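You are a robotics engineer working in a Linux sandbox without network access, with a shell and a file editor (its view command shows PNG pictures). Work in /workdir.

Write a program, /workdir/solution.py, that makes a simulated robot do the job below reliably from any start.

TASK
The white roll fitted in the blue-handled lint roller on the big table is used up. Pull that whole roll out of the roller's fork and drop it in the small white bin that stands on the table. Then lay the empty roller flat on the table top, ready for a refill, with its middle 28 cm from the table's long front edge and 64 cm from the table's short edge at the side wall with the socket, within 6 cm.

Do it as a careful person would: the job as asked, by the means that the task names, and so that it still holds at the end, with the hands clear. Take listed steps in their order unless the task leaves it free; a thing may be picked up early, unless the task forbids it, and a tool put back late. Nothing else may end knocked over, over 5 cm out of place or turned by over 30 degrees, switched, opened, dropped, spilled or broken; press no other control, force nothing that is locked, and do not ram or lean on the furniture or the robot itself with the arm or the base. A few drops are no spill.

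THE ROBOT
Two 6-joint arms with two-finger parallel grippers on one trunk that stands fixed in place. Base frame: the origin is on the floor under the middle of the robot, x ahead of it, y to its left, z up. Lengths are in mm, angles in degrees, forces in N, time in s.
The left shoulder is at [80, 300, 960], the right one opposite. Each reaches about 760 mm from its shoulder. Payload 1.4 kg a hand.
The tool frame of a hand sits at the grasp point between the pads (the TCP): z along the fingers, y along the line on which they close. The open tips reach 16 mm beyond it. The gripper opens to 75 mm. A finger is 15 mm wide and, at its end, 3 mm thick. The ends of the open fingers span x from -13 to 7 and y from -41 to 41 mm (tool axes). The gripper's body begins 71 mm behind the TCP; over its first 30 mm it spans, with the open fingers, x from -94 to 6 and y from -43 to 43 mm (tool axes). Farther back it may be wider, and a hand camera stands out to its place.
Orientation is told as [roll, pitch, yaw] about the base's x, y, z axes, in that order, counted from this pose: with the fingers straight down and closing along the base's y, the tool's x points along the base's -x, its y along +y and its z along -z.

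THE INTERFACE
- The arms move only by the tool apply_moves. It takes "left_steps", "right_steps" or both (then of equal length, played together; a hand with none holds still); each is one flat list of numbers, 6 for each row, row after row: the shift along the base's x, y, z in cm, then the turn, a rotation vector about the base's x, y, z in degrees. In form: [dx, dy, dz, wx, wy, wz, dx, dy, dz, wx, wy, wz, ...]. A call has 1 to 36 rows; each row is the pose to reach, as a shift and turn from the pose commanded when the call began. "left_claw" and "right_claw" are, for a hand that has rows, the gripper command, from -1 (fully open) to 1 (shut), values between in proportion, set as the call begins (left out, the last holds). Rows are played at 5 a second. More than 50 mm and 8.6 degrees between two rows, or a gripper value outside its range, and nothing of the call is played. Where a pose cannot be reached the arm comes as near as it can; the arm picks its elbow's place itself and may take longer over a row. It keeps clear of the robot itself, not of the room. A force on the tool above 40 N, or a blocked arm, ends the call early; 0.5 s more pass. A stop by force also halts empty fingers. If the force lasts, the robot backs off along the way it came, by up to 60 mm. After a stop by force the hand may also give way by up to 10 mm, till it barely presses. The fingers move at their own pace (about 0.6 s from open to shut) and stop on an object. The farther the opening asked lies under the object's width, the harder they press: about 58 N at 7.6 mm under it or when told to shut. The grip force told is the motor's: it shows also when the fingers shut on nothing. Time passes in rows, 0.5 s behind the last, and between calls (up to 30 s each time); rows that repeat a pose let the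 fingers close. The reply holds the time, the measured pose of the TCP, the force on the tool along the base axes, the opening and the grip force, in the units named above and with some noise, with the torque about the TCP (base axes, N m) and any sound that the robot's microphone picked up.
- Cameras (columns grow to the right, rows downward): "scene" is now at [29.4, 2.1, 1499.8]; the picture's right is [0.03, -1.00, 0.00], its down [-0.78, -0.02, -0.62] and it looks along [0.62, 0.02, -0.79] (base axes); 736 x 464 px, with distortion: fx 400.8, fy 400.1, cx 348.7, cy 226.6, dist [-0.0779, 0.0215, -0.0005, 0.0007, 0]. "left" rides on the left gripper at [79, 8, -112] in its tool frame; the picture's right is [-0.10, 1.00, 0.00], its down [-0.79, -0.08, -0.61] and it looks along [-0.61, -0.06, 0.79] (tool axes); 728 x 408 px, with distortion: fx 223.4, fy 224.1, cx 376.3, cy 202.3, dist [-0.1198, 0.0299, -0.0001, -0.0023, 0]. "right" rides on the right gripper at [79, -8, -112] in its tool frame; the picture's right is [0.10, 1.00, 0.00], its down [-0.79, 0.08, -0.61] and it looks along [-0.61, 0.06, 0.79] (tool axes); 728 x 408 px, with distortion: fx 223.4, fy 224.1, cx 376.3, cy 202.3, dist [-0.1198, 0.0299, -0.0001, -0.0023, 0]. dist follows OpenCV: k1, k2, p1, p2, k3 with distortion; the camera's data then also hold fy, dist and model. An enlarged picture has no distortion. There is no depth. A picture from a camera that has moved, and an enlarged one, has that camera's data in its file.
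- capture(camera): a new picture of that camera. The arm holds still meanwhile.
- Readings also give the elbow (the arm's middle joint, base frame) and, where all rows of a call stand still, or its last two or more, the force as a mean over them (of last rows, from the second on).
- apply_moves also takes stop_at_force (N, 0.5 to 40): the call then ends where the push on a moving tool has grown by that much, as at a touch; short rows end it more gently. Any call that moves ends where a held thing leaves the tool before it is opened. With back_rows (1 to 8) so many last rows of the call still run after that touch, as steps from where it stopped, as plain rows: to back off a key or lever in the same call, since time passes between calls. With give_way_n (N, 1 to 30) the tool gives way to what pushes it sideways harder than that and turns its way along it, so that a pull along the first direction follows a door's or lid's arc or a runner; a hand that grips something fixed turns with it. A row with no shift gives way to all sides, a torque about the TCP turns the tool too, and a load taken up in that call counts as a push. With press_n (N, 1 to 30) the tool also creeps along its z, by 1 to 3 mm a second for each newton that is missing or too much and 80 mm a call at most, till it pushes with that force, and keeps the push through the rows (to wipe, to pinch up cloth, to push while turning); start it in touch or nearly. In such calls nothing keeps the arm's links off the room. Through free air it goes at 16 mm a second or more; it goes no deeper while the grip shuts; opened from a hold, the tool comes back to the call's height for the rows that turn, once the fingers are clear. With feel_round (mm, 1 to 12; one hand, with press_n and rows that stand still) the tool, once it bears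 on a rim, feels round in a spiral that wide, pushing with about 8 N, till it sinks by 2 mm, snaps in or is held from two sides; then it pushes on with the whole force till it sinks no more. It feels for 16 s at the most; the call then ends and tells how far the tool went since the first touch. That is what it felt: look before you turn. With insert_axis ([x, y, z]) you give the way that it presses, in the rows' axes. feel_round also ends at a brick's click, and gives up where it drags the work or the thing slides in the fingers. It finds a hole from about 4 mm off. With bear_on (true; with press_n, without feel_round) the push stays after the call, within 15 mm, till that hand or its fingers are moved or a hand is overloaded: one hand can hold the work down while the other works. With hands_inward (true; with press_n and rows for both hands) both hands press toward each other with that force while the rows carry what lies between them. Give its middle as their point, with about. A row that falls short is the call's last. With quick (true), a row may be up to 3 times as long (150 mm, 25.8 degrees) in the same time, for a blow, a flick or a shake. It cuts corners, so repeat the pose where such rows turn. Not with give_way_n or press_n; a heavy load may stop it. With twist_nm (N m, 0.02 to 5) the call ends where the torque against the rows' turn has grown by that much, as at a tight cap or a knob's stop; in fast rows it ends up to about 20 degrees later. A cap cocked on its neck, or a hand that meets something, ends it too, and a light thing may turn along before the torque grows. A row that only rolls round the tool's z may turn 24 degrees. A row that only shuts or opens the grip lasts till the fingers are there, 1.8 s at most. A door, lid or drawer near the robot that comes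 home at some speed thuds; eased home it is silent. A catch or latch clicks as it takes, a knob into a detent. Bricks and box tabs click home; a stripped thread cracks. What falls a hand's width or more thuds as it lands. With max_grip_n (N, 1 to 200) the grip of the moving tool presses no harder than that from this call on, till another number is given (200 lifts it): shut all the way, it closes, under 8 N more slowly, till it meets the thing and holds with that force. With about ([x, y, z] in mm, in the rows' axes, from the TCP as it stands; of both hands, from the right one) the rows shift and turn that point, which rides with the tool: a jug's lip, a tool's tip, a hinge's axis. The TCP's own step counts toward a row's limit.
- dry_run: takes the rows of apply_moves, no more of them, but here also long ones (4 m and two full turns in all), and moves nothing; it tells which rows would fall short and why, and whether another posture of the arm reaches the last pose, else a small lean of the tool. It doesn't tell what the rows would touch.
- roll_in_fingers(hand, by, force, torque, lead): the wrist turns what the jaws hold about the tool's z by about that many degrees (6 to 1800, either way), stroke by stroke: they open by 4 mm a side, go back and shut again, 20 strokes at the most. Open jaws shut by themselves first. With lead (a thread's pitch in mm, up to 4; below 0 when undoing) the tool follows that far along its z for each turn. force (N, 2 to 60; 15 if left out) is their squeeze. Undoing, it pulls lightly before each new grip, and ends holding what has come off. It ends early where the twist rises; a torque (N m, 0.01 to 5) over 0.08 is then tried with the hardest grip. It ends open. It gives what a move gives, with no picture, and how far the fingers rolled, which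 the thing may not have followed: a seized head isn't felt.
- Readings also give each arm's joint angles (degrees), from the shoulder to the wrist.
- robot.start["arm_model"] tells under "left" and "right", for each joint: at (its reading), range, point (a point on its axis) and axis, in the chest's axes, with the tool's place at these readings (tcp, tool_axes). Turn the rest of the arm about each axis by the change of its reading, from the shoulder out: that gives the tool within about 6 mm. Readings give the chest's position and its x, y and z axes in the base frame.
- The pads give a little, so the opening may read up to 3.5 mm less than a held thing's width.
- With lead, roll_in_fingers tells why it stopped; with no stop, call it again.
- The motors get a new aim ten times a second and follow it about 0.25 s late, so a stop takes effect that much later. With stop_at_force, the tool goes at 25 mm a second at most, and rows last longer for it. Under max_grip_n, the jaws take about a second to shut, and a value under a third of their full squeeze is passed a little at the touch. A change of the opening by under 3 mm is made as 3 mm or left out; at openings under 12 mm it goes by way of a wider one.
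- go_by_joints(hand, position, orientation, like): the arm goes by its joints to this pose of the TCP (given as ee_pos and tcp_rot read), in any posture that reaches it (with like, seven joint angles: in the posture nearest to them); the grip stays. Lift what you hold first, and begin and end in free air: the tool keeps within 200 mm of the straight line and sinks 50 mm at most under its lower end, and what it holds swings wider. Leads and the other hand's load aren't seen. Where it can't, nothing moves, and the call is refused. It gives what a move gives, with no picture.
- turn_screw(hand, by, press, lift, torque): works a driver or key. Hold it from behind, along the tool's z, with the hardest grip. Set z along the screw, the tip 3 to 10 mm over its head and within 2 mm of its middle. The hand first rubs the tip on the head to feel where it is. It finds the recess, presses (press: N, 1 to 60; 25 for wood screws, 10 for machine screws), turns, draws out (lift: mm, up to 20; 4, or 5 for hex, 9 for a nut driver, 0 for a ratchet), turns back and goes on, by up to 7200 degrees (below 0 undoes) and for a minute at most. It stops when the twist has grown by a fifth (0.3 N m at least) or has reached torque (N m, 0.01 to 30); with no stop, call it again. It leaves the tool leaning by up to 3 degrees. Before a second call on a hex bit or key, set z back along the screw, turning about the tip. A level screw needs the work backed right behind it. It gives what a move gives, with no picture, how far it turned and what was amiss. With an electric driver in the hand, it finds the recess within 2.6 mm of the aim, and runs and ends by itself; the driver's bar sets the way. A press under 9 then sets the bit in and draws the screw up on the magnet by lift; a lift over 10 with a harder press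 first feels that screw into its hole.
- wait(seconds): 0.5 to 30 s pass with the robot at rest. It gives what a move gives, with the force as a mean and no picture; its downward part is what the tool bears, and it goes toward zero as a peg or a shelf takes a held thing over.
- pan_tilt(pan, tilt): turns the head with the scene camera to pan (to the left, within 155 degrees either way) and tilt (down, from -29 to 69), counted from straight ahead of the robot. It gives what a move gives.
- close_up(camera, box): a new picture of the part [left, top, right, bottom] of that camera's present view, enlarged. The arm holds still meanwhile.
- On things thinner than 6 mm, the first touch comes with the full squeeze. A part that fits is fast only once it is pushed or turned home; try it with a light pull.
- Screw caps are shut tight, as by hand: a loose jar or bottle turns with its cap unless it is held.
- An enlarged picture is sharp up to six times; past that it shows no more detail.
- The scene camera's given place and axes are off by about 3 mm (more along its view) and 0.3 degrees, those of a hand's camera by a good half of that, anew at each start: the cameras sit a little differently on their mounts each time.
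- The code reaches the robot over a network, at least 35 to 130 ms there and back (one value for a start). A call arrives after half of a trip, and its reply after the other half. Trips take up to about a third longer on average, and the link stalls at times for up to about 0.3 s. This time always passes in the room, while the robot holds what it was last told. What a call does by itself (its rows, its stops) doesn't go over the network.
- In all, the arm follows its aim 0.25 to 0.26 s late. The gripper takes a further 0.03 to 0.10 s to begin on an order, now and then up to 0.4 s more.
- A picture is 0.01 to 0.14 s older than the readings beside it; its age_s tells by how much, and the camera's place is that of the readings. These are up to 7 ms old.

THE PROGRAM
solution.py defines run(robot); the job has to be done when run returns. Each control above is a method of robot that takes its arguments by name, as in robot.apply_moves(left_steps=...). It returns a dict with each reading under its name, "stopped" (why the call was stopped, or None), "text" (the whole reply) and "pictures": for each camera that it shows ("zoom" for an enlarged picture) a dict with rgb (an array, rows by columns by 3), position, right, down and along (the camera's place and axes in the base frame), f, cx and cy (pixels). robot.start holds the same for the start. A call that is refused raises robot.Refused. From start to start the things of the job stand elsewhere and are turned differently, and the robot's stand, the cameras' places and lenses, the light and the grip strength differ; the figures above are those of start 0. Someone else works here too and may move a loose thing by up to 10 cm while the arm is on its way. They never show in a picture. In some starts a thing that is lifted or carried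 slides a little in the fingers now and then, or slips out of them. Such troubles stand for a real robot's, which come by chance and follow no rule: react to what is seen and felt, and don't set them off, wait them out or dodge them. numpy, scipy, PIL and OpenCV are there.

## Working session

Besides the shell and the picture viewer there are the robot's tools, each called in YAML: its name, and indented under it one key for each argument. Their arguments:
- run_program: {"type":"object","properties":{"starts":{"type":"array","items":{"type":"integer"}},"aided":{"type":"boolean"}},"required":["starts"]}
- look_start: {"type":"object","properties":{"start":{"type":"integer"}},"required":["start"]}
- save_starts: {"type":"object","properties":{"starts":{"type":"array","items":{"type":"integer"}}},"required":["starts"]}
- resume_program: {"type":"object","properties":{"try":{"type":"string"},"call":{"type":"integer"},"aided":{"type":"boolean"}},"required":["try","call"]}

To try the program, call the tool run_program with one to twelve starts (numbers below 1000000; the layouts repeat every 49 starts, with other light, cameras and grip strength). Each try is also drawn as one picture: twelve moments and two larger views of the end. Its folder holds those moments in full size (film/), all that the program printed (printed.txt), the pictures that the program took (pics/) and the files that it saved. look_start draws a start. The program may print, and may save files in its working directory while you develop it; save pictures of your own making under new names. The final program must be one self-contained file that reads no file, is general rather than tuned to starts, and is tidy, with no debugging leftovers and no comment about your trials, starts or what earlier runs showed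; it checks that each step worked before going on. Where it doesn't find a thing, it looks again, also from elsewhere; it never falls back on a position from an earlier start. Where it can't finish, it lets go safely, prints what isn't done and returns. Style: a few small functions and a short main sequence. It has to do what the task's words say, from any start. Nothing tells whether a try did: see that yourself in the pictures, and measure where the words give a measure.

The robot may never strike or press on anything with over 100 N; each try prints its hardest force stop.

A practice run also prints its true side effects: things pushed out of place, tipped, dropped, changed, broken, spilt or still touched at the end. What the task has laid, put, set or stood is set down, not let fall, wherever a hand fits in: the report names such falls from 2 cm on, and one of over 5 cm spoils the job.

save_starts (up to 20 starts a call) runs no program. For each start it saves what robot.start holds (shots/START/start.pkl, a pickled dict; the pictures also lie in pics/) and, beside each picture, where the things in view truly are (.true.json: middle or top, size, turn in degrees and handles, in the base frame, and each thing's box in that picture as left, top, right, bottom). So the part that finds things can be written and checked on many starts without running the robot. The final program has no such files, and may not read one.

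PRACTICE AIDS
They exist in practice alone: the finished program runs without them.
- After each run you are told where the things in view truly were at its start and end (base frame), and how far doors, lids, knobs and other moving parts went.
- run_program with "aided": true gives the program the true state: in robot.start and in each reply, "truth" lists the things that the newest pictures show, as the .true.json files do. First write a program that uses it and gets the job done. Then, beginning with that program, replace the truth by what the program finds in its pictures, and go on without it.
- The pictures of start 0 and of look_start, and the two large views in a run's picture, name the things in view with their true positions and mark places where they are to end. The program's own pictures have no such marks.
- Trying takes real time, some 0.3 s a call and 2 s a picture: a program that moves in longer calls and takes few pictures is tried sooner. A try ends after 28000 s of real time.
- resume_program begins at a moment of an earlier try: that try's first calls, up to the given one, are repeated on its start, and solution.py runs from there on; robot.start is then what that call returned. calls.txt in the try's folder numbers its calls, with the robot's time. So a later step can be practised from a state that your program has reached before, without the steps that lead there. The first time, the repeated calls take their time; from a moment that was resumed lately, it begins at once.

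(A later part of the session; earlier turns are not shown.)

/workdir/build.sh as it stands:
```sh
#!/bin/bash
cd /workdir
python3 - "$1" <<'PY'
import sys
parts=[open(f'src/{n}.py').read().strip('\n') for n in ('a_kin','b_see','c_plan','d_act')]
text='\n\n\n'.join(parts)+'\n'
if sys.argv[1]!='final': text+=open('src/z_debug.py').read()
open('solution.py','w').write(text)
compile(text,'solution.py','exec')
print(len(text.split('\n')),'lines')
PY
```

View /workdir/v/a.png

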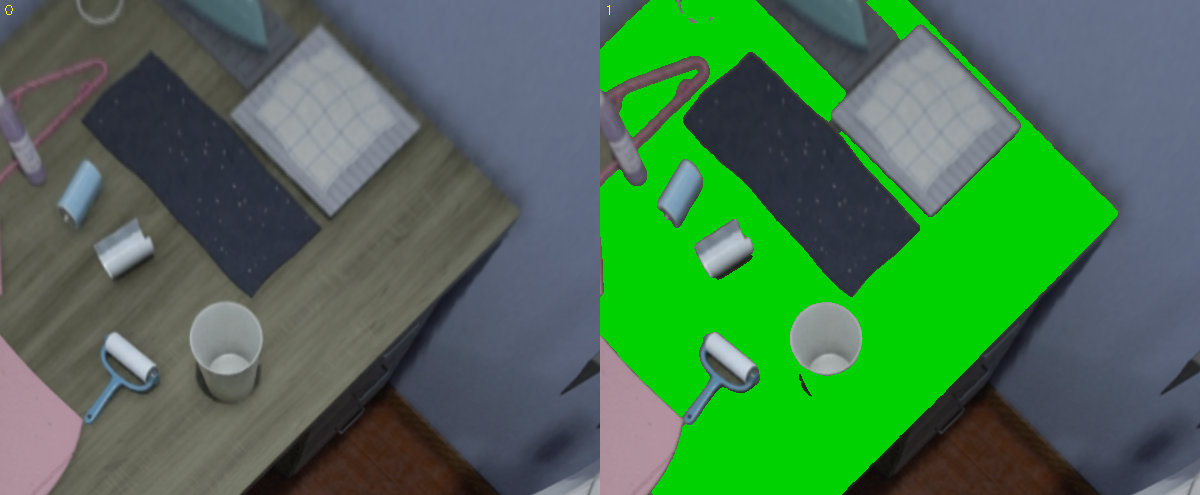

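```bash
cd /workdir && ./build.sh dev && wc -l solution.py src/*.py && cat src/a_kin.py
```

```text
998 lines
  997 solution.py
  132 src/a_kin.py
  279 src/b_see.py
  200 src/c_plan.py
  324 src/d_act.py
   58 src/z_debug.py
 1990 total
"""Pull the used roll out of the lint roller, drop it in the bin, lay the empty roller at its place.

Lengths are in mm, angles in degrees, forces in N. Poses are 4x4 matrices in the base frame;
the geometry functions also take stacks of them. The roller's own frame lies on the table under
the middle of the axle, with x along the handle and z up.
"""
import itertools
import re
from collections import namedtuple

import cv2
import numpy as np
from scipy import ndimage
from scipy.optimize import least_squares
from scipy.spatial.transform import Rotation

# ---------------------------------------------------------------- the job and its things

FROM_FRONT, FROM_SIDE, TOLERANCE = 280.0, 640.0, 60.0
TABLE_Z = 760.0
BIN_HEIGHT, BIN_FOOT, BIN_RIM = 120.0, 48.0, 61.0
ROLL_RADIUS, ROLL_HALF = 19.0, 50.0
ROLLER_MIDDLE = np.array([73.0, 0.0, 0.0])
HANDLE_WIDTHS, FORK_WIDTHS, ROLL_WIDTHS = (12.0, 23.0), (5.0, 16.0), (30.0, 44.0)
WORK_CENTRE = np.array([450.0, 60.0])
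HOLDER, PULLER = "left", "right"
MOST_STEPS = 12


class Trouble(Exception):
    """A step did not work; the scene has to be looked at again."""


# ---------------------------------------------------------------- poses and the arms' build

ARM_AXIS = {"left": np.array([60.0, 300.0, 960.0]), "right": np.array([60.0, -300.0, 960.0])}
SHOULDER, UPPER_ARM, FOREARM, WRIST = 20.0, 264.0, 252.2, 74.0
ELBOW_STRAIGHT = 13.74
TCP_OFFSET = np.array([44.0, 0.0, 166.3])
JOINT_LOW = np.array([-140.0, -30.0, 22.0, -88.0, -88.0, -118.0])
JOINT_HIGH = np.array([140.0, 118.0, 160.0, 88.0, 88.0, 118.0])
JOINT_STIFFNESS = np.array([80.0, 80.0, 80.0, 10.0, 10.0, 10.0]) * 1000  # N mm per radian
UP = np.array([0.0, 0.0, 1.0])
DOWN = np.diag([-1.0, 1.0, -1.0, 1.0])


def shift(x=0.0, y=0.0, z=0.0):
    offset = np.stack(np.broadcast_arrays(x, y, z), -1)
    pose = np.tile(np.eye(4), offset.shape[:-1] + (1, 1))
    pose[..., :3, 3] = offset
    return pose


def turn(axis, angle):
    angle = np.radians(angle)
    i, j = {"x": (1, 2), "y": (2, 0), "z": (0, 1)}[axis]
    pose = np.tile(np.eye(4), np.shape(angle) + (1, 1))
    pose[..., i, i] = pose[..., j, j] = np.cos(angle)
    pose[..., j, i], pose[..., i, j] = np.sin(angle), -np.sin(angle)
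    return pose


def on_table(x, y, angle):
    return shift(x, y, TABLE_Z) @ turn("z", angle)


def heading(pose):
    return np.degrees(np.arctan2(pose[..., 1, 0], pose[..., 0, 0]))


def place(pose, points):
    """Points given in the frame of a pose, in the base frame."""
    points = np.asarray(points, float)
    if points.ndim == 1:
        return pose[..., :3, :3] @ points + pose[..., :3, 3]
    return points @ np.swapaxes(pose[..., :3, :3], -1, -2) + pose[..., None, :3, 3]


def difference(start, end):
    """The shift and the rotation vector, in the base's axes, that lead from one pose to another."""
    spin = Rotation.from_matrix(end[:3, :3] @ start[:3, :3].T).as_rotvec(degrees=True)
    return np.concatenate([end[:3, 3] - start[:3, 3], spin])


def moved(pose, change):
    result = shift(*change[:3]) @ pose
    result[:3, :3] = Rotation.from_rotvec(change[3:], degrees=True).as_matrix() @ pose[:3, :3]
    return result


def links(side, joints):
    """The frames of the elbow, of the wrist's two links and of the tool."""
    swing, lean, bend, pitch, yaw, roll = np.moveaxis(joints, -1, 0)
    elbow = (shift(*ARM_AXIS[side]) @ turn("z", swing) @ shift(x=SHOULDER) @ turn("y", lean)
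             @ shift(z=UPPER_ARM) @ turn("y", bend - ELBOW_STRAIGHT))
    wrist = elbow @ shift(z=FOREARM) @ turn("y", pitch + ELBOW_STRAIGHT - 180) @ shift(z=-WRIST)
    tool = wrist @ turn("x", yaw) @ turn("z", roll) @ DOWN @ shift(*TCP_OFFSET)
    return elbow, wrist, tool


def tool_pose(side, joints):
    return links(side, joints)[2]


def joints_for(side, tool):
    """The elbow-up joint angles for a tool pose; beyond the arm's reach the elbow is straight."""
    wrist = place(tool, -TCP_OFFSET) - ARM_AXIS[side]
    swing = np.degrees(np.arctan2(wrist[..., 1], wrist[..., 0]))
    m = turn("z", -swing) @ tool @ DOWN
    tip = np.arctan2(m[..., 0, 2], m[..., 2, 2])
    out = np.hypot(wrist[..., 0], wrist[..., 1]) - SHOULDER + WRIST * np.sin(tip)
    up = wrist[..., 2] + WRIST * np.cos(tip)
    bend = np.arccos(np.clip((out**2 + up**2 - UPPER_ARM**2 - FOREARM**2)
                             / (2 * UPPER_ARM * FOREARM), -1, 1))
    lean = np.arctan2(out, up) - np.arctan2(FOREARM * np.sin(bend), UPPER_ARM + FOREARM * np.cos(bend))
    bend = bend + np.radians(ELBOW_STRAIGHT)
    angles = [lean, bend, tip + np.pi - lean - bend, -np.arcsin(np.clip(m[..., 1, 2], -1, 1)),
              np.arctan2(m[..., 1, 0], m[..., 1, 1])]
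    return np.stack([swing] + [np.degrees(a) for a in angles], -1)


def joint_room(joints):
    """Degrees left to the nearest joint limit."""
    return np.minimum(joints - JOINT_LOW, JOINT_HIGH - joints).min(-1)


def pushing(side, tool, force):
    """The pose to command so that the soft arm stays at a pose and exerts a force there."""
    joints = joints_for(side, tool)
    nearby = tool_pose(side, joints[..., None, :] + 0.01 * np.eye(6))[..., :3, 3]
    levers = (nearby - tool_pose(side, joints)[..., None, :3, 3]) / np.radians(0.01)
    return tool_pose(side, joints + np.degrees(levers @ force / JOINT_STIFFNESS))
```

```bash
cd /workdir && cat src/b_see.py
```

```text
# ---------------------------------------------------------------- seeing

CELL, EDGE_BLUR = 2.0, 3.5
GRID = np.stack(np.meshgrid(np.arange(210.0, 1200.0, CELL), np.arange(-700.0, 500.0, CELL), indexing="ij"), -1)

# Middle line of the blue frame: x, y, half width. Its height falls from the axle to the tail.
YOKE = np.array([[11.5, 56.6, 4.3], [18.4, 55.7, 4.3], [25.4, 53.4, 4.3], [31.2, 49.3, 4.3],
                 [36.4, 43.6, 4.3], [39.6, 36.5, 4.3], [42.3, 28.5, 4.3], [43.6, 20.5, 4.3]])
HANDLE = np.array([[x, 0, np.interp(x, [62, 92, 132], [8, 7.6, 9.3])] for x in range(64, 129, 8)])
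TAIL = np.array([[148.4, -1, 4.7], [148.4, 1, 4.7]])  # the bridge behind the hanging hole
BARS = [YOKE, YOKE * [1, -1, 1], HANDLE, TAIL]
OUTLINE = np.vstack(BARS)
ALONG = np.vstack([np.gradient(bar[:, :2], axis=0) for bar in BARS])
AXLE_HEIGHT = {True: 18.7, False: 9.5}  # with and without the roll
TAIL_X, TAIL_HEIGHT = 148.0, 5.0

# The roller as balls: x, y, z, radius.
FRAME_BALLS = np.array([[x, y, 12, r] for x, y, r in [*OUTLINE[1::2], (140, 0, 10), (0, 55, 9), (0, -55, 9)]])
ROLL_BALLS = np.array([[0, y, ROLL_RADIUS, ROLL_RADIUS + 2] for y in (-40, -14, 14, 40)])
FOOTPRINT = {False: FRAME_BALLS, True: np.vstack([FRAME_BALLS, ROLL_BALLS])}

Roller = namedtuple("Roller", "pose loaded")
Scene = namedtuple("Scene", "roller bin goal bare raised binned loose_roll")


def bin_radius(height):
    return np.interp(height, [0, BIN_HEIGHT], [BIN_FOOT, BIN_RIM])


def pixels(picture, points):
    """Where points appear in a picture; far outside it for those out of view."""
    ray = np.asarray(points, float) - picture["position"]
    depth = np.maximum(ray @ picture["along"], 1e-6)
    x, y = ray @ picture["right"] / depth, ray @ picture["down"] / depth
    k1, k2, p1, p2, k3 = picture.get("dist", np.zeros(5))
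    rr = np.minimum(x * x + y * y, 6.0)
    gain = 1 + rr * (k1 + rr * (k2 + rr * k3))
    x, y = x * gain + 2 * p1 * x * y + p2 * (rr + 2 * x * x), y * gain + p1 * (rr + 2 * y * y) + 2 * p2 * x * y
    uv = np.stack([picture["cx"] + picture["f"] * x, picture["cy"] + picture.get("fy", picture["f"]) * y], -1)
    return np.clip(uv, -1e4, 1e4)


def colours(picture, uv):
    """Logarithmic colours at a 2-D array of pixels; NaN outside the picture."""
    image = np.log(cv2.GaussianBlur(picture["rgb"].astype(np.float32), (0, 0), 0.7) + 4)
    return cv2.remap(image, uv.astype(np.float32), None, cv2.INTER_LINEAR,
                     borderMode=cv2.BORDER_CONSTANT, borderValue=(np.nan,) * 3)


def top_view(picture, height, grid=GRID):
    """The picture laid onto a level plane at this height over the table."""
    return colours(picture, pixels(picture, np.dstack([grid, np.full(grid.shape[:2], TABLE_Z + height)])))


def square(centre, reach, count):
    steps = np.linspace(-reach, reach, count)
    return np.stack(np.meshgrid(steps, steps), -1) + centre[:2]


def wood_colour(picture, centre, reach):
    """The table's colour, as the commonest one around a place."""
    view = top_view(picture, 0, square(centre, reach, 40)).reshape(-1, 3)
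    view = view[~np.isnan(view[:, 0])]
    if len(view) < 100:
        raise Trouble("the table is out of view")
    view = view[view[:, 1] > np.percentile(view[:, 1], 30)]
    blueness = view[:, 2] - view[:, 1]
    return np.median(view[blueness <= np.percentile(blueness, 50)], axis=0)


def tints(view, wood):
    """Lightness, redness and blueness against the wood, which cancels light and colour cast."""
    red, green, blue = np.moveaxis(view - wood, -1, 0)
    return green, red - green, blue - green


def is_wood(view, wood):
    light, red, blue = tints(cv2.GaussianBlur(view, (0, 0), 1.0), wood)
    return (light > -1.0) & (light < 0.35) & (np.abs(red) < 0.13) & (blue < 0.13) & (blue > -0.2)


def blue_share(view, wood):
    _, red, blue = tints(view, wood)
    return np.nan_to_num(np.clip(np.minimum(-red, blue) / 0.36, 0, 1.3))


def is_white(view, wood):
    light, red, blue = tints(view, wood)
    return (light > 0.5) & (np.abs(red) < 0.15) & (blue > 0.12)


def find_corner(picture, wood):
    """The table's front corner at the side wall: x runs along the front edge to it, y into the table."""
    view = top_view(picture, 0)
    labels, _ = ndimage.label(ndimage.binary_opening(is_wood(view, wood), iterations=2))
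    areas = np.bincount(labels.ravel())
    top = (areas[labels] * CELL**2 > 4000) & (labels > 0)
    seen = ndimage.binary_erosion(~np.isnan(view[..., 0]), iterations=6)
    border = GRID[top & ~ndimage.binary_erosion(top) & seen]
    if len(border) < 300:
        return None
    reach = turn("z", np.arange(360))[:, :2, 0] @ border.T
    outmost = np.percentile(reach, 98, axis=1)
    on_edge = np.abs(reach - outmost[:, None] + 3) < 8
    length = on_edge.sum(1)
    angle = np.argmax(np.roll(length, 90) * length * (np.roll(outmost, 90) < 0))
    side, front = border[on_edge[angle]], border[on_edge[angle - 90]]
    if min(len(side), len(front)) < 80:
        return None

    def off_edges(corner):
        axes = turn("z", corner[2])[:2, :2]
        return np.concatenate([(side - corner[:2]) @ axes[:, 0] + EDGE_BLUR, (front - corner[:2]) @ axes[:, 1] - EDGE_BLUR])

    corner = least_squares(off_edges, [*side.mean(0), angle], loss="soft_l1").x
    beyond = side + 30 * turn("z", corner[2])[:2, 0]
    light, _, blue = tints(top_view(picture, 0, beyond[None]), wood)
    return on_table(*corner) if np.mean((light > -0.75) & (blue > 0.3)) > 0.6 else None


def find_bin(picture, wood, near=None):
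    """The middle of the bin's foot, from the light ring of its rim; near a place, part of the ring will do."""
    light, red, blue = tints(top_view(picture, BIN_HEIGHT), wood)
    pale = (light > 0.2) & (np.abs(red) < 0.12) & (blue > 0.08) & (blue < 0.3)
    light = np.nan_to_num(light)
    votes = np.zeros(light.shape)
    directions = turn("z", np.arange(0, 360, 10))[:, :2, 0]
    for direction in directions:
        rim, outside = (np.rint(-direction * r / CELL).astype(int) for r in (BIN_RIM - 3, BIN_RIM + 3))
        step = np.roll(light, rim, (0, 1)) - np.roll(light, outside, (0, 1))
        votes += np.roll(pale, rim, (0, 1)) * np.clip(step / 0.3, 0, 1) / len(directions)
    votes = ndimage.gaussian_filter(votes, 1.0)
    if near is not None:
        votes *= np.where(np.linalg.norm(GRID - near, axis=-1) < 125, 1.35, 0)
    best = np.unravel_index(np.argmax(votes), votes.shape)
    return GRID[best] if votes[best] > 0.48 else None


def roll_in_bin(picture, bin_at):
    """Whether sharp outlines break the smooth shading of the bin's inside."""
    mouth = square(bin_at, 50, 101)
    edges = ndimage.gaussian_gradient_magnitude(top_view(picture, BIN_HEIGHT, mouth)[..., 1], 1.0)
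    return bool(np.mean(edges[np.linalg.norm(mouth - bin_at, axis=-1) < 47] > 0.025) > 0.08)


def best_match(evidence, inside, outside, where=True):
    """Score and pose at which a pattern's inner points lie on the evidence and its outer ones off it."""
    size = int(np.linalg.norm(np.vstack([inside, outside]), axis=1).max() / CELL) + 2
    best = (-1.0, None)
    for angle in range(0, 360, 5):
        kernel = np.zeros((2 * size + 1,) * 2, np.float32)
        for points, sign in ((inside, 1), (outside, -1)):
            cells = np.rint(points @ turn("z", angle)[:2, :2].T / CELL).astype(int) + size
            np.add.at(kernel, tuple(cells.T), sign / len(points))
        score = cv2.filter2D(evidence.astype(np.float32), -1, kernel, borderType=cv2.BORDER_CONSTANT) * where
        cell = np.unravel_index(np.argmax(score), score.shape)
        if score[cell] > best[0]:
            best = (score[cell], on_table(*GRID[cell], angle))
    return best


def spot_roller(picture, wood):
    """The roller's rough pose, or None."""
    across = ALONG[:, ::-1] * [1, -1] / np.linalg.norm(ALONG, axis=1, keepdims=True) * (OUTLINE[:, 2:] + 8)
    middle = OUTLINE[:, :2] - ROLLER_MIDDLE[:2]
    score, pose = best_match(blue_share(top_view(picture, 12), wood), middle,
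                             np.vstack([middle + across, middle - across]))
    return pose @ shift(*-ROLLER_MIDDLE) if score > 0.4 else None


def frame_line(loaded):
    height = np.interp(OUTLINE[:, 0], [0, TAIL_X], [AXLE_HEIGHT[loaded], TAIL_HEIGHT])
    return np.column_stack([OUTLINE[:, :2], height])


def bar_middles(picture, wood, pose, loaded, reach):
    """Scan across the frame's bars: which points were found, their pixels and the scans' directions."""
    line = frame_line(loaded)
    points = place(pose, line)
    uv = pixels(picture, points)
    tangent = pixels(picture, place(pose, line + 0.1 * np.pad(ALONG, ((0, 0), (0, 1))))) - uv
    normal = tangent[:, ::-1] * [1, -1] / (np.linalg.norm(tangent, axis=1, keepdims=True) + 1e-9)
    normal *= picture["f"] / np.maximum((points - picture["position"]) @ picture["along"], 30)[:, None]
    steps = np.arange(-reach - 14, reach + 14, 0.25)
    blue = blue_share(colours(picture, uv[:, None] + steps[:, None] * normal[:, None]), wood)
    blue = ndimage.gaussian_filter1d(blue, 2)
    blue = blue > np.maximum(0.45, 0.58 * blue.max(1, keepdims=True))
    found, offsets = [], []
    for i, row in enumerate(ndimage.binary_closing(blue, np.ones((1, 15), bool))):
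        edges = steps[np.flatnonzero(np.diff(row, prepend=False, append=False)).clip(max=len(steps) - 1)]
        runs = [(a + b) / 2 for a, b in edges.reshape(-1, 2)
                if 0.7 < (b - a) / (2 * OUTLINE[i, 2]) < 1.6 and abs(a + b) / 2 < reach]
        if runs:
            found.append(i)
            offsets.append(min(runs, key=abs))
    return found, uv[found] + np.array(offsets)[:, None] * normal[found], normal[found]


def fit_roller(picture, guess, loaded, spread, start=None):
    """Fit the frame to a picture; spread is how far each of the guess's six numbers may be off."""
    wood = wood_colour(picture, place(guess, ROLLER_MIDDLE), 110)
    change = np.zeros(6) if start is None else difference(guess, start)
    for reach in (9, 6, 3):
        found, seen, normal = bar_middles(picture, wood, moved(guess, change), loaded, reach)
        if len(found) < 7:
            return None

        def misfit(change):
            gap = pixels(picture, place(moved(guess, change), frame_line(loaded)[found])) - seen
            across = (gap * normal).sum(1) / (normal**2).sum(1)
            return np.concatenate([np.arcsinh(across / 0.6), change / spread])

        fit = least_squares(misfit, change)
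        change = fit.x
    return moved(guess, change) if np.sum(np.abs(fit.fun[:len(found)]) < 1.4) >= 8 else None


def sight_roller(picture, guess, loaded, doubt):
    """The roller's pose as a hand's camera sees it, which takes in that arm's own errors; or None."""
    steps = np.linspace(-3, 3, 31) * doubt
    offsets = np.array(list(itertools.product(steps, steps, (-0.6 * doubt, 0, 0.6 * doubt))))
    tries = shift(*offsets.T) @ guess
    view = colours(picture, pixels(picture, place(tries, frame_line(loaded))))
    score = blue_share(view, wood_colour(picture, place(guess, ROLLER_MIDDLE), 110)).clip(max=0.8).mean(1)
    start = tries[np.argmax(score - 0.01 * np.linalg.norm(offsets, axis=1) / doubt)]
    return fit_roller(picture, guess, loaded, doubt * np.array([1, 1, 0.5, 0.25, 0.25, 0.25]), start)


def holds_roll(picture, wood, pose):
    """Whether the white roll is in the fork."""
    core = np.array([[[x, y, ROLL_RADIUS + 8] for y in range(-40, 41, 8)] for x in (-4, 0, 4)])
    return bool(is_white(colours(picture, pixels(picture, place(pose, core))), wood).mean() > 0.55)


def find_roll(picture, wood, where):
    """The pose of a roll that lies loose on the table, its axis along y; or None."""
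    inside = np.array(list(itertools.product((-9, 0, 9), range(-40, 41, 8))))
    outside = np.vstack([inside[inside[:, 0] != 0] * [3.6, 1], list(itertools.product(range(-12, 13, 6), (-68, 68)))])
    white = is_white(top_view(picture, ROLL_RADIUS), wood)
    score, pose = best_match(ndimage.gaussian_filter(white * 1.0, 3), inside, outside, where)
    return pose if score > 0.55 else None


def sight_roll(picture, guess, doubt):
    """The loose roll's pose as a hand's camera sees it, or None."""
    near = np.linalg.norm(GRID - guess[:2, 3], axis=-1) < 3 * doubt
    pose = find_roll(picture, wood_colour(picture, guess[:3, 3], 110), near)
    return pose if pose is None or pose[:3, 0] @ guess[:3, 0] > 0 else pose @ turn("z", 180)


def distance_to(mask):
    return ndimage.distance_transform_edt(~mask) * CELL


def behind_bin(picture, bin_at):
    """The part of the table that the bin hides."""
    eye = picture["position"] - [0, 0, TABLE_Z]
    hidden = np.zeros(GRID.shape[:2], bool)
    for height in np.linspace(0, BIN_HEIGHT, 9):
        scale = eye[2] / (eye[2] - height)
        hidden |= np.linalg.norm(GRID - eye[:2] - (bin_at - eye[:2]) * scale, axis=-1) < bin_radius(height) * scale + 8
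    return hidden


def map_table(picture, wood, roller, bin_at):
    """Maps of the distance to the nearest spot that is not bare table, and to the nearest raised thing."""
    view = top_view(picture, 0)
    local = place(np.linalg.inv(roller.pose), np.dstack([GRID, np.full(GRID.shape[:2], TABLE_Z)]))
    known = np.linalg.norm(GRID - bin_at, axis=-1) < BIN_FOOT + 28
    for x, y, _, radius in FOOTPRINT[roller.loaded]:
        known |= np.hypot(local[..., 0] - x, local[..., 1] - y) < radius + 26
    hidden = behind_bin(picture, bin_at)
    covered = ndimage.binary_opening(~is_wood(view, wood) & ~known & ~hidden, iterations=2)
    light, red, _ = tints(view, wood)
    raised = ndimage.binary_opening((light > 0.3) & (red < 0.1) & covered, iterations=2)
    unseen = hidden & (distance_to(covered) < 40)
    return distance_to(covered | unseen), distance_to(raised)
```

```bash
cd /workdir && cat src/c_plan.py
```

```text
# ---------------------------------------------------------------- planning

# The arm as balls (x, y, z, radius) in the frames of the elbow, the wrist and the tool.
ELBOW_BALLS = np.array([[10, 0, z, 42] for z in (60, 120, 180, 240)])
WRIST_BALLS = np.array([[0, 0, 0, 40], [70, 0, 10, 42], [30, 0, 50, 42]])
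HAND_BALLS = np.array(
    [[x, y * sign, z, r] for sign in (1, -1) for x, y, z, r in
     [(-3, 20, 4, 10), (-12, 22, -22, 18), (-12, 28, -60, 22), (-45, 28, -60, 22), (-76, 26, -72, 20)]]
    + [[-44, 0, -95, 48], [-44, 0, -130, 36], [30, 0, -118, 18], [79, 0, -112, 26]])
HELD_ROLL_BALLS = np.array([[x, 0, 7, ROLL_RADIUS + 2] for x in (-45, 0, 45)])
RAISED_HEIGHT = 52.0
PLATE_FRONT, PLATE_Z, PLATE_HALF = 175.0, 835.0, 40.0  # the plate on which the arms stand
HOVER, LIFT = 80.0, 24.0
JOINT_STEP = np.array([3.5, 3.5, 4.0, 5.5, 5.5, 5.5])
PARK = {"left": np.array([45.0, 15, 95, 60, 0, 0]), "right": np.array([-45.0, 15, 95, 60, 0, 0])}

Carry = namedtuple("Carry", "side grasp path")


def table_grasp(x, y, camera_turn, tilt):
    """The tool's pose in a thing's frame, with the fingertips on the table to both sides of a point."""
    tips = shift(x, y, 7 * abs(np.sin(np.radians(tilt))))
    return tips @ turn("z", camera_turn) @ turn("y", -tilt) @ DOWN @ shift(z=-16)


# For the pull the hands lean apart, and the puller comes and goes on a slant.
HOLD_GRASP = table_grasp(70, 0, 180, 37)
PULL_GRASP = shift(z=ROLL_RADIUS) @ turn("y", -20) @ turn("z", -90) @ DOWN @ shift(z=-7)
PULL_WAY = np.array([-0.5, 0.0, 1.0])
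MOST_PULL, MOST_PRESS = 24, 28

# The loaded roller is carried by its handle; the empty one also by its tail or by an arm of its fork.
CARRY_GRASPS = [table_grasp(x, 0, camera_turn, tilt) for x, camera_turn, tilt in
                ((70, 180, 0), (68, 180, 30), (70, 0, 0), (78, 0, 30), (78, 0, 38))]
FRAME_GRASPS = (CARRY_GRASPS + [table_grasp(125, 0, 180, tilt) for tilt in (0, 35)]
                + [table_grasp(x, 56 * arm, camera_turn - 8 * arm, tilt) for x, camera_turn, tilt in
                   ((14, 180, 0), (14, 0, 0), (11, 180, 30), (17, 0, 30)) for arm in (-1, 1)])
ROLL_GRASPS = [table_grasp(0, 0, camera_turn, tilt) for tilt in (0, 15, 30) for camera_turn in (-90, 90)]


def carried(pose, balls):
    centres = place(pose, balls[:, :3])
    return np.concatenate([centres, np.broadcast_to(balls[:, 3:], centres.shape[:-1] + (1,))], -1)


def arm_balls(side, joints, load=HELD_ROLL_BALLS[:0]):
    sets = (ELBOW_BALLS, WRIST_BALLS, np.vstack([HAND_BALLS, load]))
    return np.concatenate([carried(frame, balls) for frame, balls in zip(links(side, joints), sets)], -2)


def map_value(table_map, balls):
    cells = np.rint((balls[..., :2] - GRID[0, 0]) / CELL).astype(int)
    return table_map[cells[..., 0].clip(0, len(GRID) - 1), cells[..., 1].clip(0, GRID.shape[1] - 1)]


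def room_gap(scene, balls):
    """The least gap between balls and the bin, the raised things on the table or the robot's plate."""
    height, radius = balls[..., 2] - TABLE_Z, balls[..., 3]
    beside = np.linalg.norm(balls[..., :2] - scene.bin, axis=-1) - bin_radius(height)
    to_bin = np.hypot(beside.clip(0), (height - BIN_HEIGHT).clip(0))
    to_things = np.hypot(map_value(scene.raised, balls), (height - RAISED_HEIGHT).clip(0))
    to_plate = np.hypot((balls[..., 0] - PLATE_FRONT).clip(0), (np.abs(balls[..., 2] - PLATE_Z) - PLATE_HALF).clip(0))
    return (np.min([to_bin, to_things, to_plate], axis=0) - radius).min(-1)


def ball_gaps(one, other):
    distance = np.linalg.norm(one[..., :, None, :3] - other[..., None, :, :3], axis=-1)
    return distance - one[..., :, None, 3] - other[..., None, :, 3]


def arm_ease(scene, side, tool, heights=(0, HOVER / 2, HOVER)):
    """How freely an arm takes poses and those above them: its least gap, a degree of joint room as 3 mm."""
    ease = np.inf
    for height in heights:
        joints = joints_for(side, shift(z=height) @ tool)
        ease = np.minimum(ease, np.minimum(3 * joint_room(joints), room_gap(scene, arm_balls(side, joints))))
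    return ease


def lying_ease(scene, poses):
    """How freely the roller lies at poses on the bare table."""
    balls = carried(poses, FOOTPRINT[scene.roller.loaded])
    return np.minimum((map_value(scene.bare, balls) - balls[..., 3]).min(-1), room_gap(scene, balls))


def off_goal(scene, poses):
    return np.linalg.norm(place(poses, ROLLER_MIDDLE)[..., :2] - scene.goal, axis=-1)


def pull_ease(scene, poses):
    """How freely both arms can pull the roll out with the roller at these poses."""
    holder, puller = (arm_balls(side, joints_for(side, poses @ grasp))
                      for side, grasp in ((HOLDER, HOLD_GRASP), (PULLER, PULL_GRASP)))
    gaps = ball_gaps(holder, puller)
    gaps[..., -len(HAND_BALLS):, -len(HAND_BALLS):] = np.inf  # the two grasps keep the hands apart
    pressing = pushing(HOLDER, poses @ HOLD_GRASP, -MOST_PRESS * UP)
    return np.min([arm_ease(scene, HOLDER, poses @ HOLD_GRASP), arm_ease(scene, HOLDER, pressing, [0]) + 20,
                   arm_ease(scene, PULLER, poses @ PULL_GRASP), gaps.min((-1, -2)),
                   lying_ease(scene, poses) + 15, off_goal(scene, poses) - 60], axis=0)


def roller_poses(xs, ys, angles):
    """Poses with the roller's middle at all these places and headings."""
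    return on_table(*np.array(list(itertools.product(xs, ys, angles))).T) @ shift(*-ROLLER_MIDDLE)


def carry_path(scene, side, grasp, target):
    """The freest low path for the gripped roller, straight or bowed: its ease and the roller's poses."""
    ends = np.array([scene.roller.pose, target])
    joints = joints_for(side, ends @ grasp)
    by_wrist = np.diff(joints[:, 0] + joints[:, 5])[0]
    spin = (np.diff(heading(ends))[0] - by_wrist + 180) % 360 - 180 + by_wrist
    start, end = place(ends, ROLLER_MIDDLE)[:, :2]
    count = int(max(np.linalg.norm(end - start) / 15, abs(spin) / 6, 8)) + 1
    share = np.linspace(0, 1, count)[:, None]
    bows = np.array([(0, 0), *(r * turn("z", a)[:2, 0] for r in (40, 80, 130) for a in range(0, 360, 45))])
    track = start + share * (end - start) + np.sin(np.pi * share) * bows[:, None]
    paths = on_table(track[..., 0], track[..., 1], heading(ends[0]) + share[:, 0] * spin) @ shift(*-ROLLER_MIDDLE)
    ease = np.minimum(arm_ease(scene, side, paths @ grasp, [LIFT]), lying_ease(scene, paths) + 20)
    ease = np.minimum(ease, room_gap(scene, carried(paths, FOOTPRINT[scene.roller.loaded]))).min(1)
    best = np.argmax(np.minimum(ease, 30) - 0.02 * np.linalg.norm(bows, axis=1))
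    return ease[best], paths[best]


def plan_carry(scene, targets, worth, grasps, enough):
    """The best one-handed move of the roller to one of the targets, each worth so much ease; or None."""
    targets, worth = targets[worth > 0], worth[worth > 0]
    change = np.linalg.inv(scene.roller.pose) @ targets
    effort = np.abs(heading(change)) / 90 + np.linalg.norm(change[:, :2, 3], axis=1) / 200
    options = []
    for side, (rank, grasp) in itertools.product(ARM_AXIS, enumerate(grasps)):
        at_start = arm_ease(scene, side, scene.roller.pose @ grasp)
        if at_start > 0:
            ease = np.minimum(np.minimum(worth, arm_ease(scene, side, targets @ grasp)), min(at_start + 10, enough))
            cost = effort + 0.5 * rank
            options += [(ease[i], cost[i], side, grasp, targets[i]) for i in np.argsort(cost - ease)[:12]]
    best, best_score = None, -np.inf
    for ease, cost, side, grasp, target in sorted(options, key=lambda o: o[1] - o[0]):
        if ease > 0 and ease - cost > best_score:
            on_way, path = carry_path(scene, side, grasp, target)
            if on_way > 0 and min(ease, on_way + 10) - cost > best_score:
                best, best_score = Carry(side, grasp, path), min(ease, on_way + 10) - cost
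    return best


def plan_to_work_place(scene):
    """A move that brings the roller to where both hands can work on it."""
    targets = roller_poses(np.arange(280, 521, 15), np.arange(-30, 241, 15), np.arange(70, 161, 10))
    return plan_carry(scene, targets, pull_ease(scene, targets), CARRY_GRASPS, 40)


def plan_to_goal(scene):
    """A move that lays the roller as near to its place as the bin and the arms' reach allow."""
    steps = np.arange(-48, 49, 8)
    targets = roller_poses(scene.goal[0] + steps, scene.goal[1] + steps, np.arange(0, 360, 10))
    worth = np.minimum(lying_ease(scene, targets), 30 - 0.6 * off_goal(scene, targets))
    return plan_carry(scene, targets, worth, FRAME_GRASPS, 30)


def plan_travel(scene, side, start, end, other_arm, load):
    """Joint angles for a free move that keeps over the table's things and off the other arm."""
    best, best_score = None, -np.inf
    for rises in itertools.product((0, 8, 16, 26), repeat=2):
        vias = [q + [0, -rise, 0, min(rise, max(JOINT_HIGH[3] - 4 - q[3], 0)), 0, 0] for q, rise in zip((start, end), rises)]
        corners = [start, *vias, end]
        legs = [np.linspace(a, b, int(np.ceil(np.max(np.abs(b - a) / JOINT_STEP))) + 1)[1:]
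                for a, b in zip(corners, corners[1:])]
        path = np.vstack([start, *legs])
        gap = np.inf
        if scene:
            balls = arm_balls(side, path, load)
            over_table = (balls[..., 2] - balls[..., 3]).min(-1) - TABLE_Z - 30
            gap = np.min([room_gap(scene, balls), ball_gaps(balls, other_arm).min((-1, -2)), over_table], axis=0)
            gap = (np.minimum(gap, 45) - min(gap[0], gap[-1], 45)).min()
        score = min(gap, 0) - 0.15 * sum(rises)
        if score > best_score:
            best, best_score = path, score
    return best


def plan_drop(scene, side):
    """Poses with the roll nearly upright: short of the bin, over it, and in its mouth; or None."""
    azimuth, tilt = np.array(list(itertools.product(range(-120, 121, 10), (55, 65, 75)))).T
    mouth = shift(*scene.bin, TABLE_Z + BIN_HEIGHT + 28) @ turn("z", azimuth)
    hand = turn("y", -tilt) @ DOWN @ shift(z=-7)
    lead = 0.6 * ROLL_HALF * np.cos(np.radians(tilt))
    poses = np.array([mouth @ shift(lead - back, 0, up) @ hand for back, up in ((50, 85), (0, 80), (0, 0))])
    joints = joints_for(side, poses)
    room = joint_room(joints).min(0)
    best = np.argmax(np.minimum(room, 15) + 0.2 * tilt - 0.05 * np.abs(joints[-1, :, 4]))
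    return poses[:, best] if room[best] > 0 else None



def plan_fetch(scene):
    """The hand and the grasp for taking up the loose roll, or None."""
    options = [(arm_ease(scene, side, scene.loose_roll @ grasp), side, grasp)
               for side in ARM_AXIS if plan_drop(scene, side) is not None for grasp in ROLL_GRASPS]
    ease, side, grasp = max(options, key=lambda option: min(option[0], 20), default=(0, None, None))
    return (side, grasp) if ease > 0 else None
```

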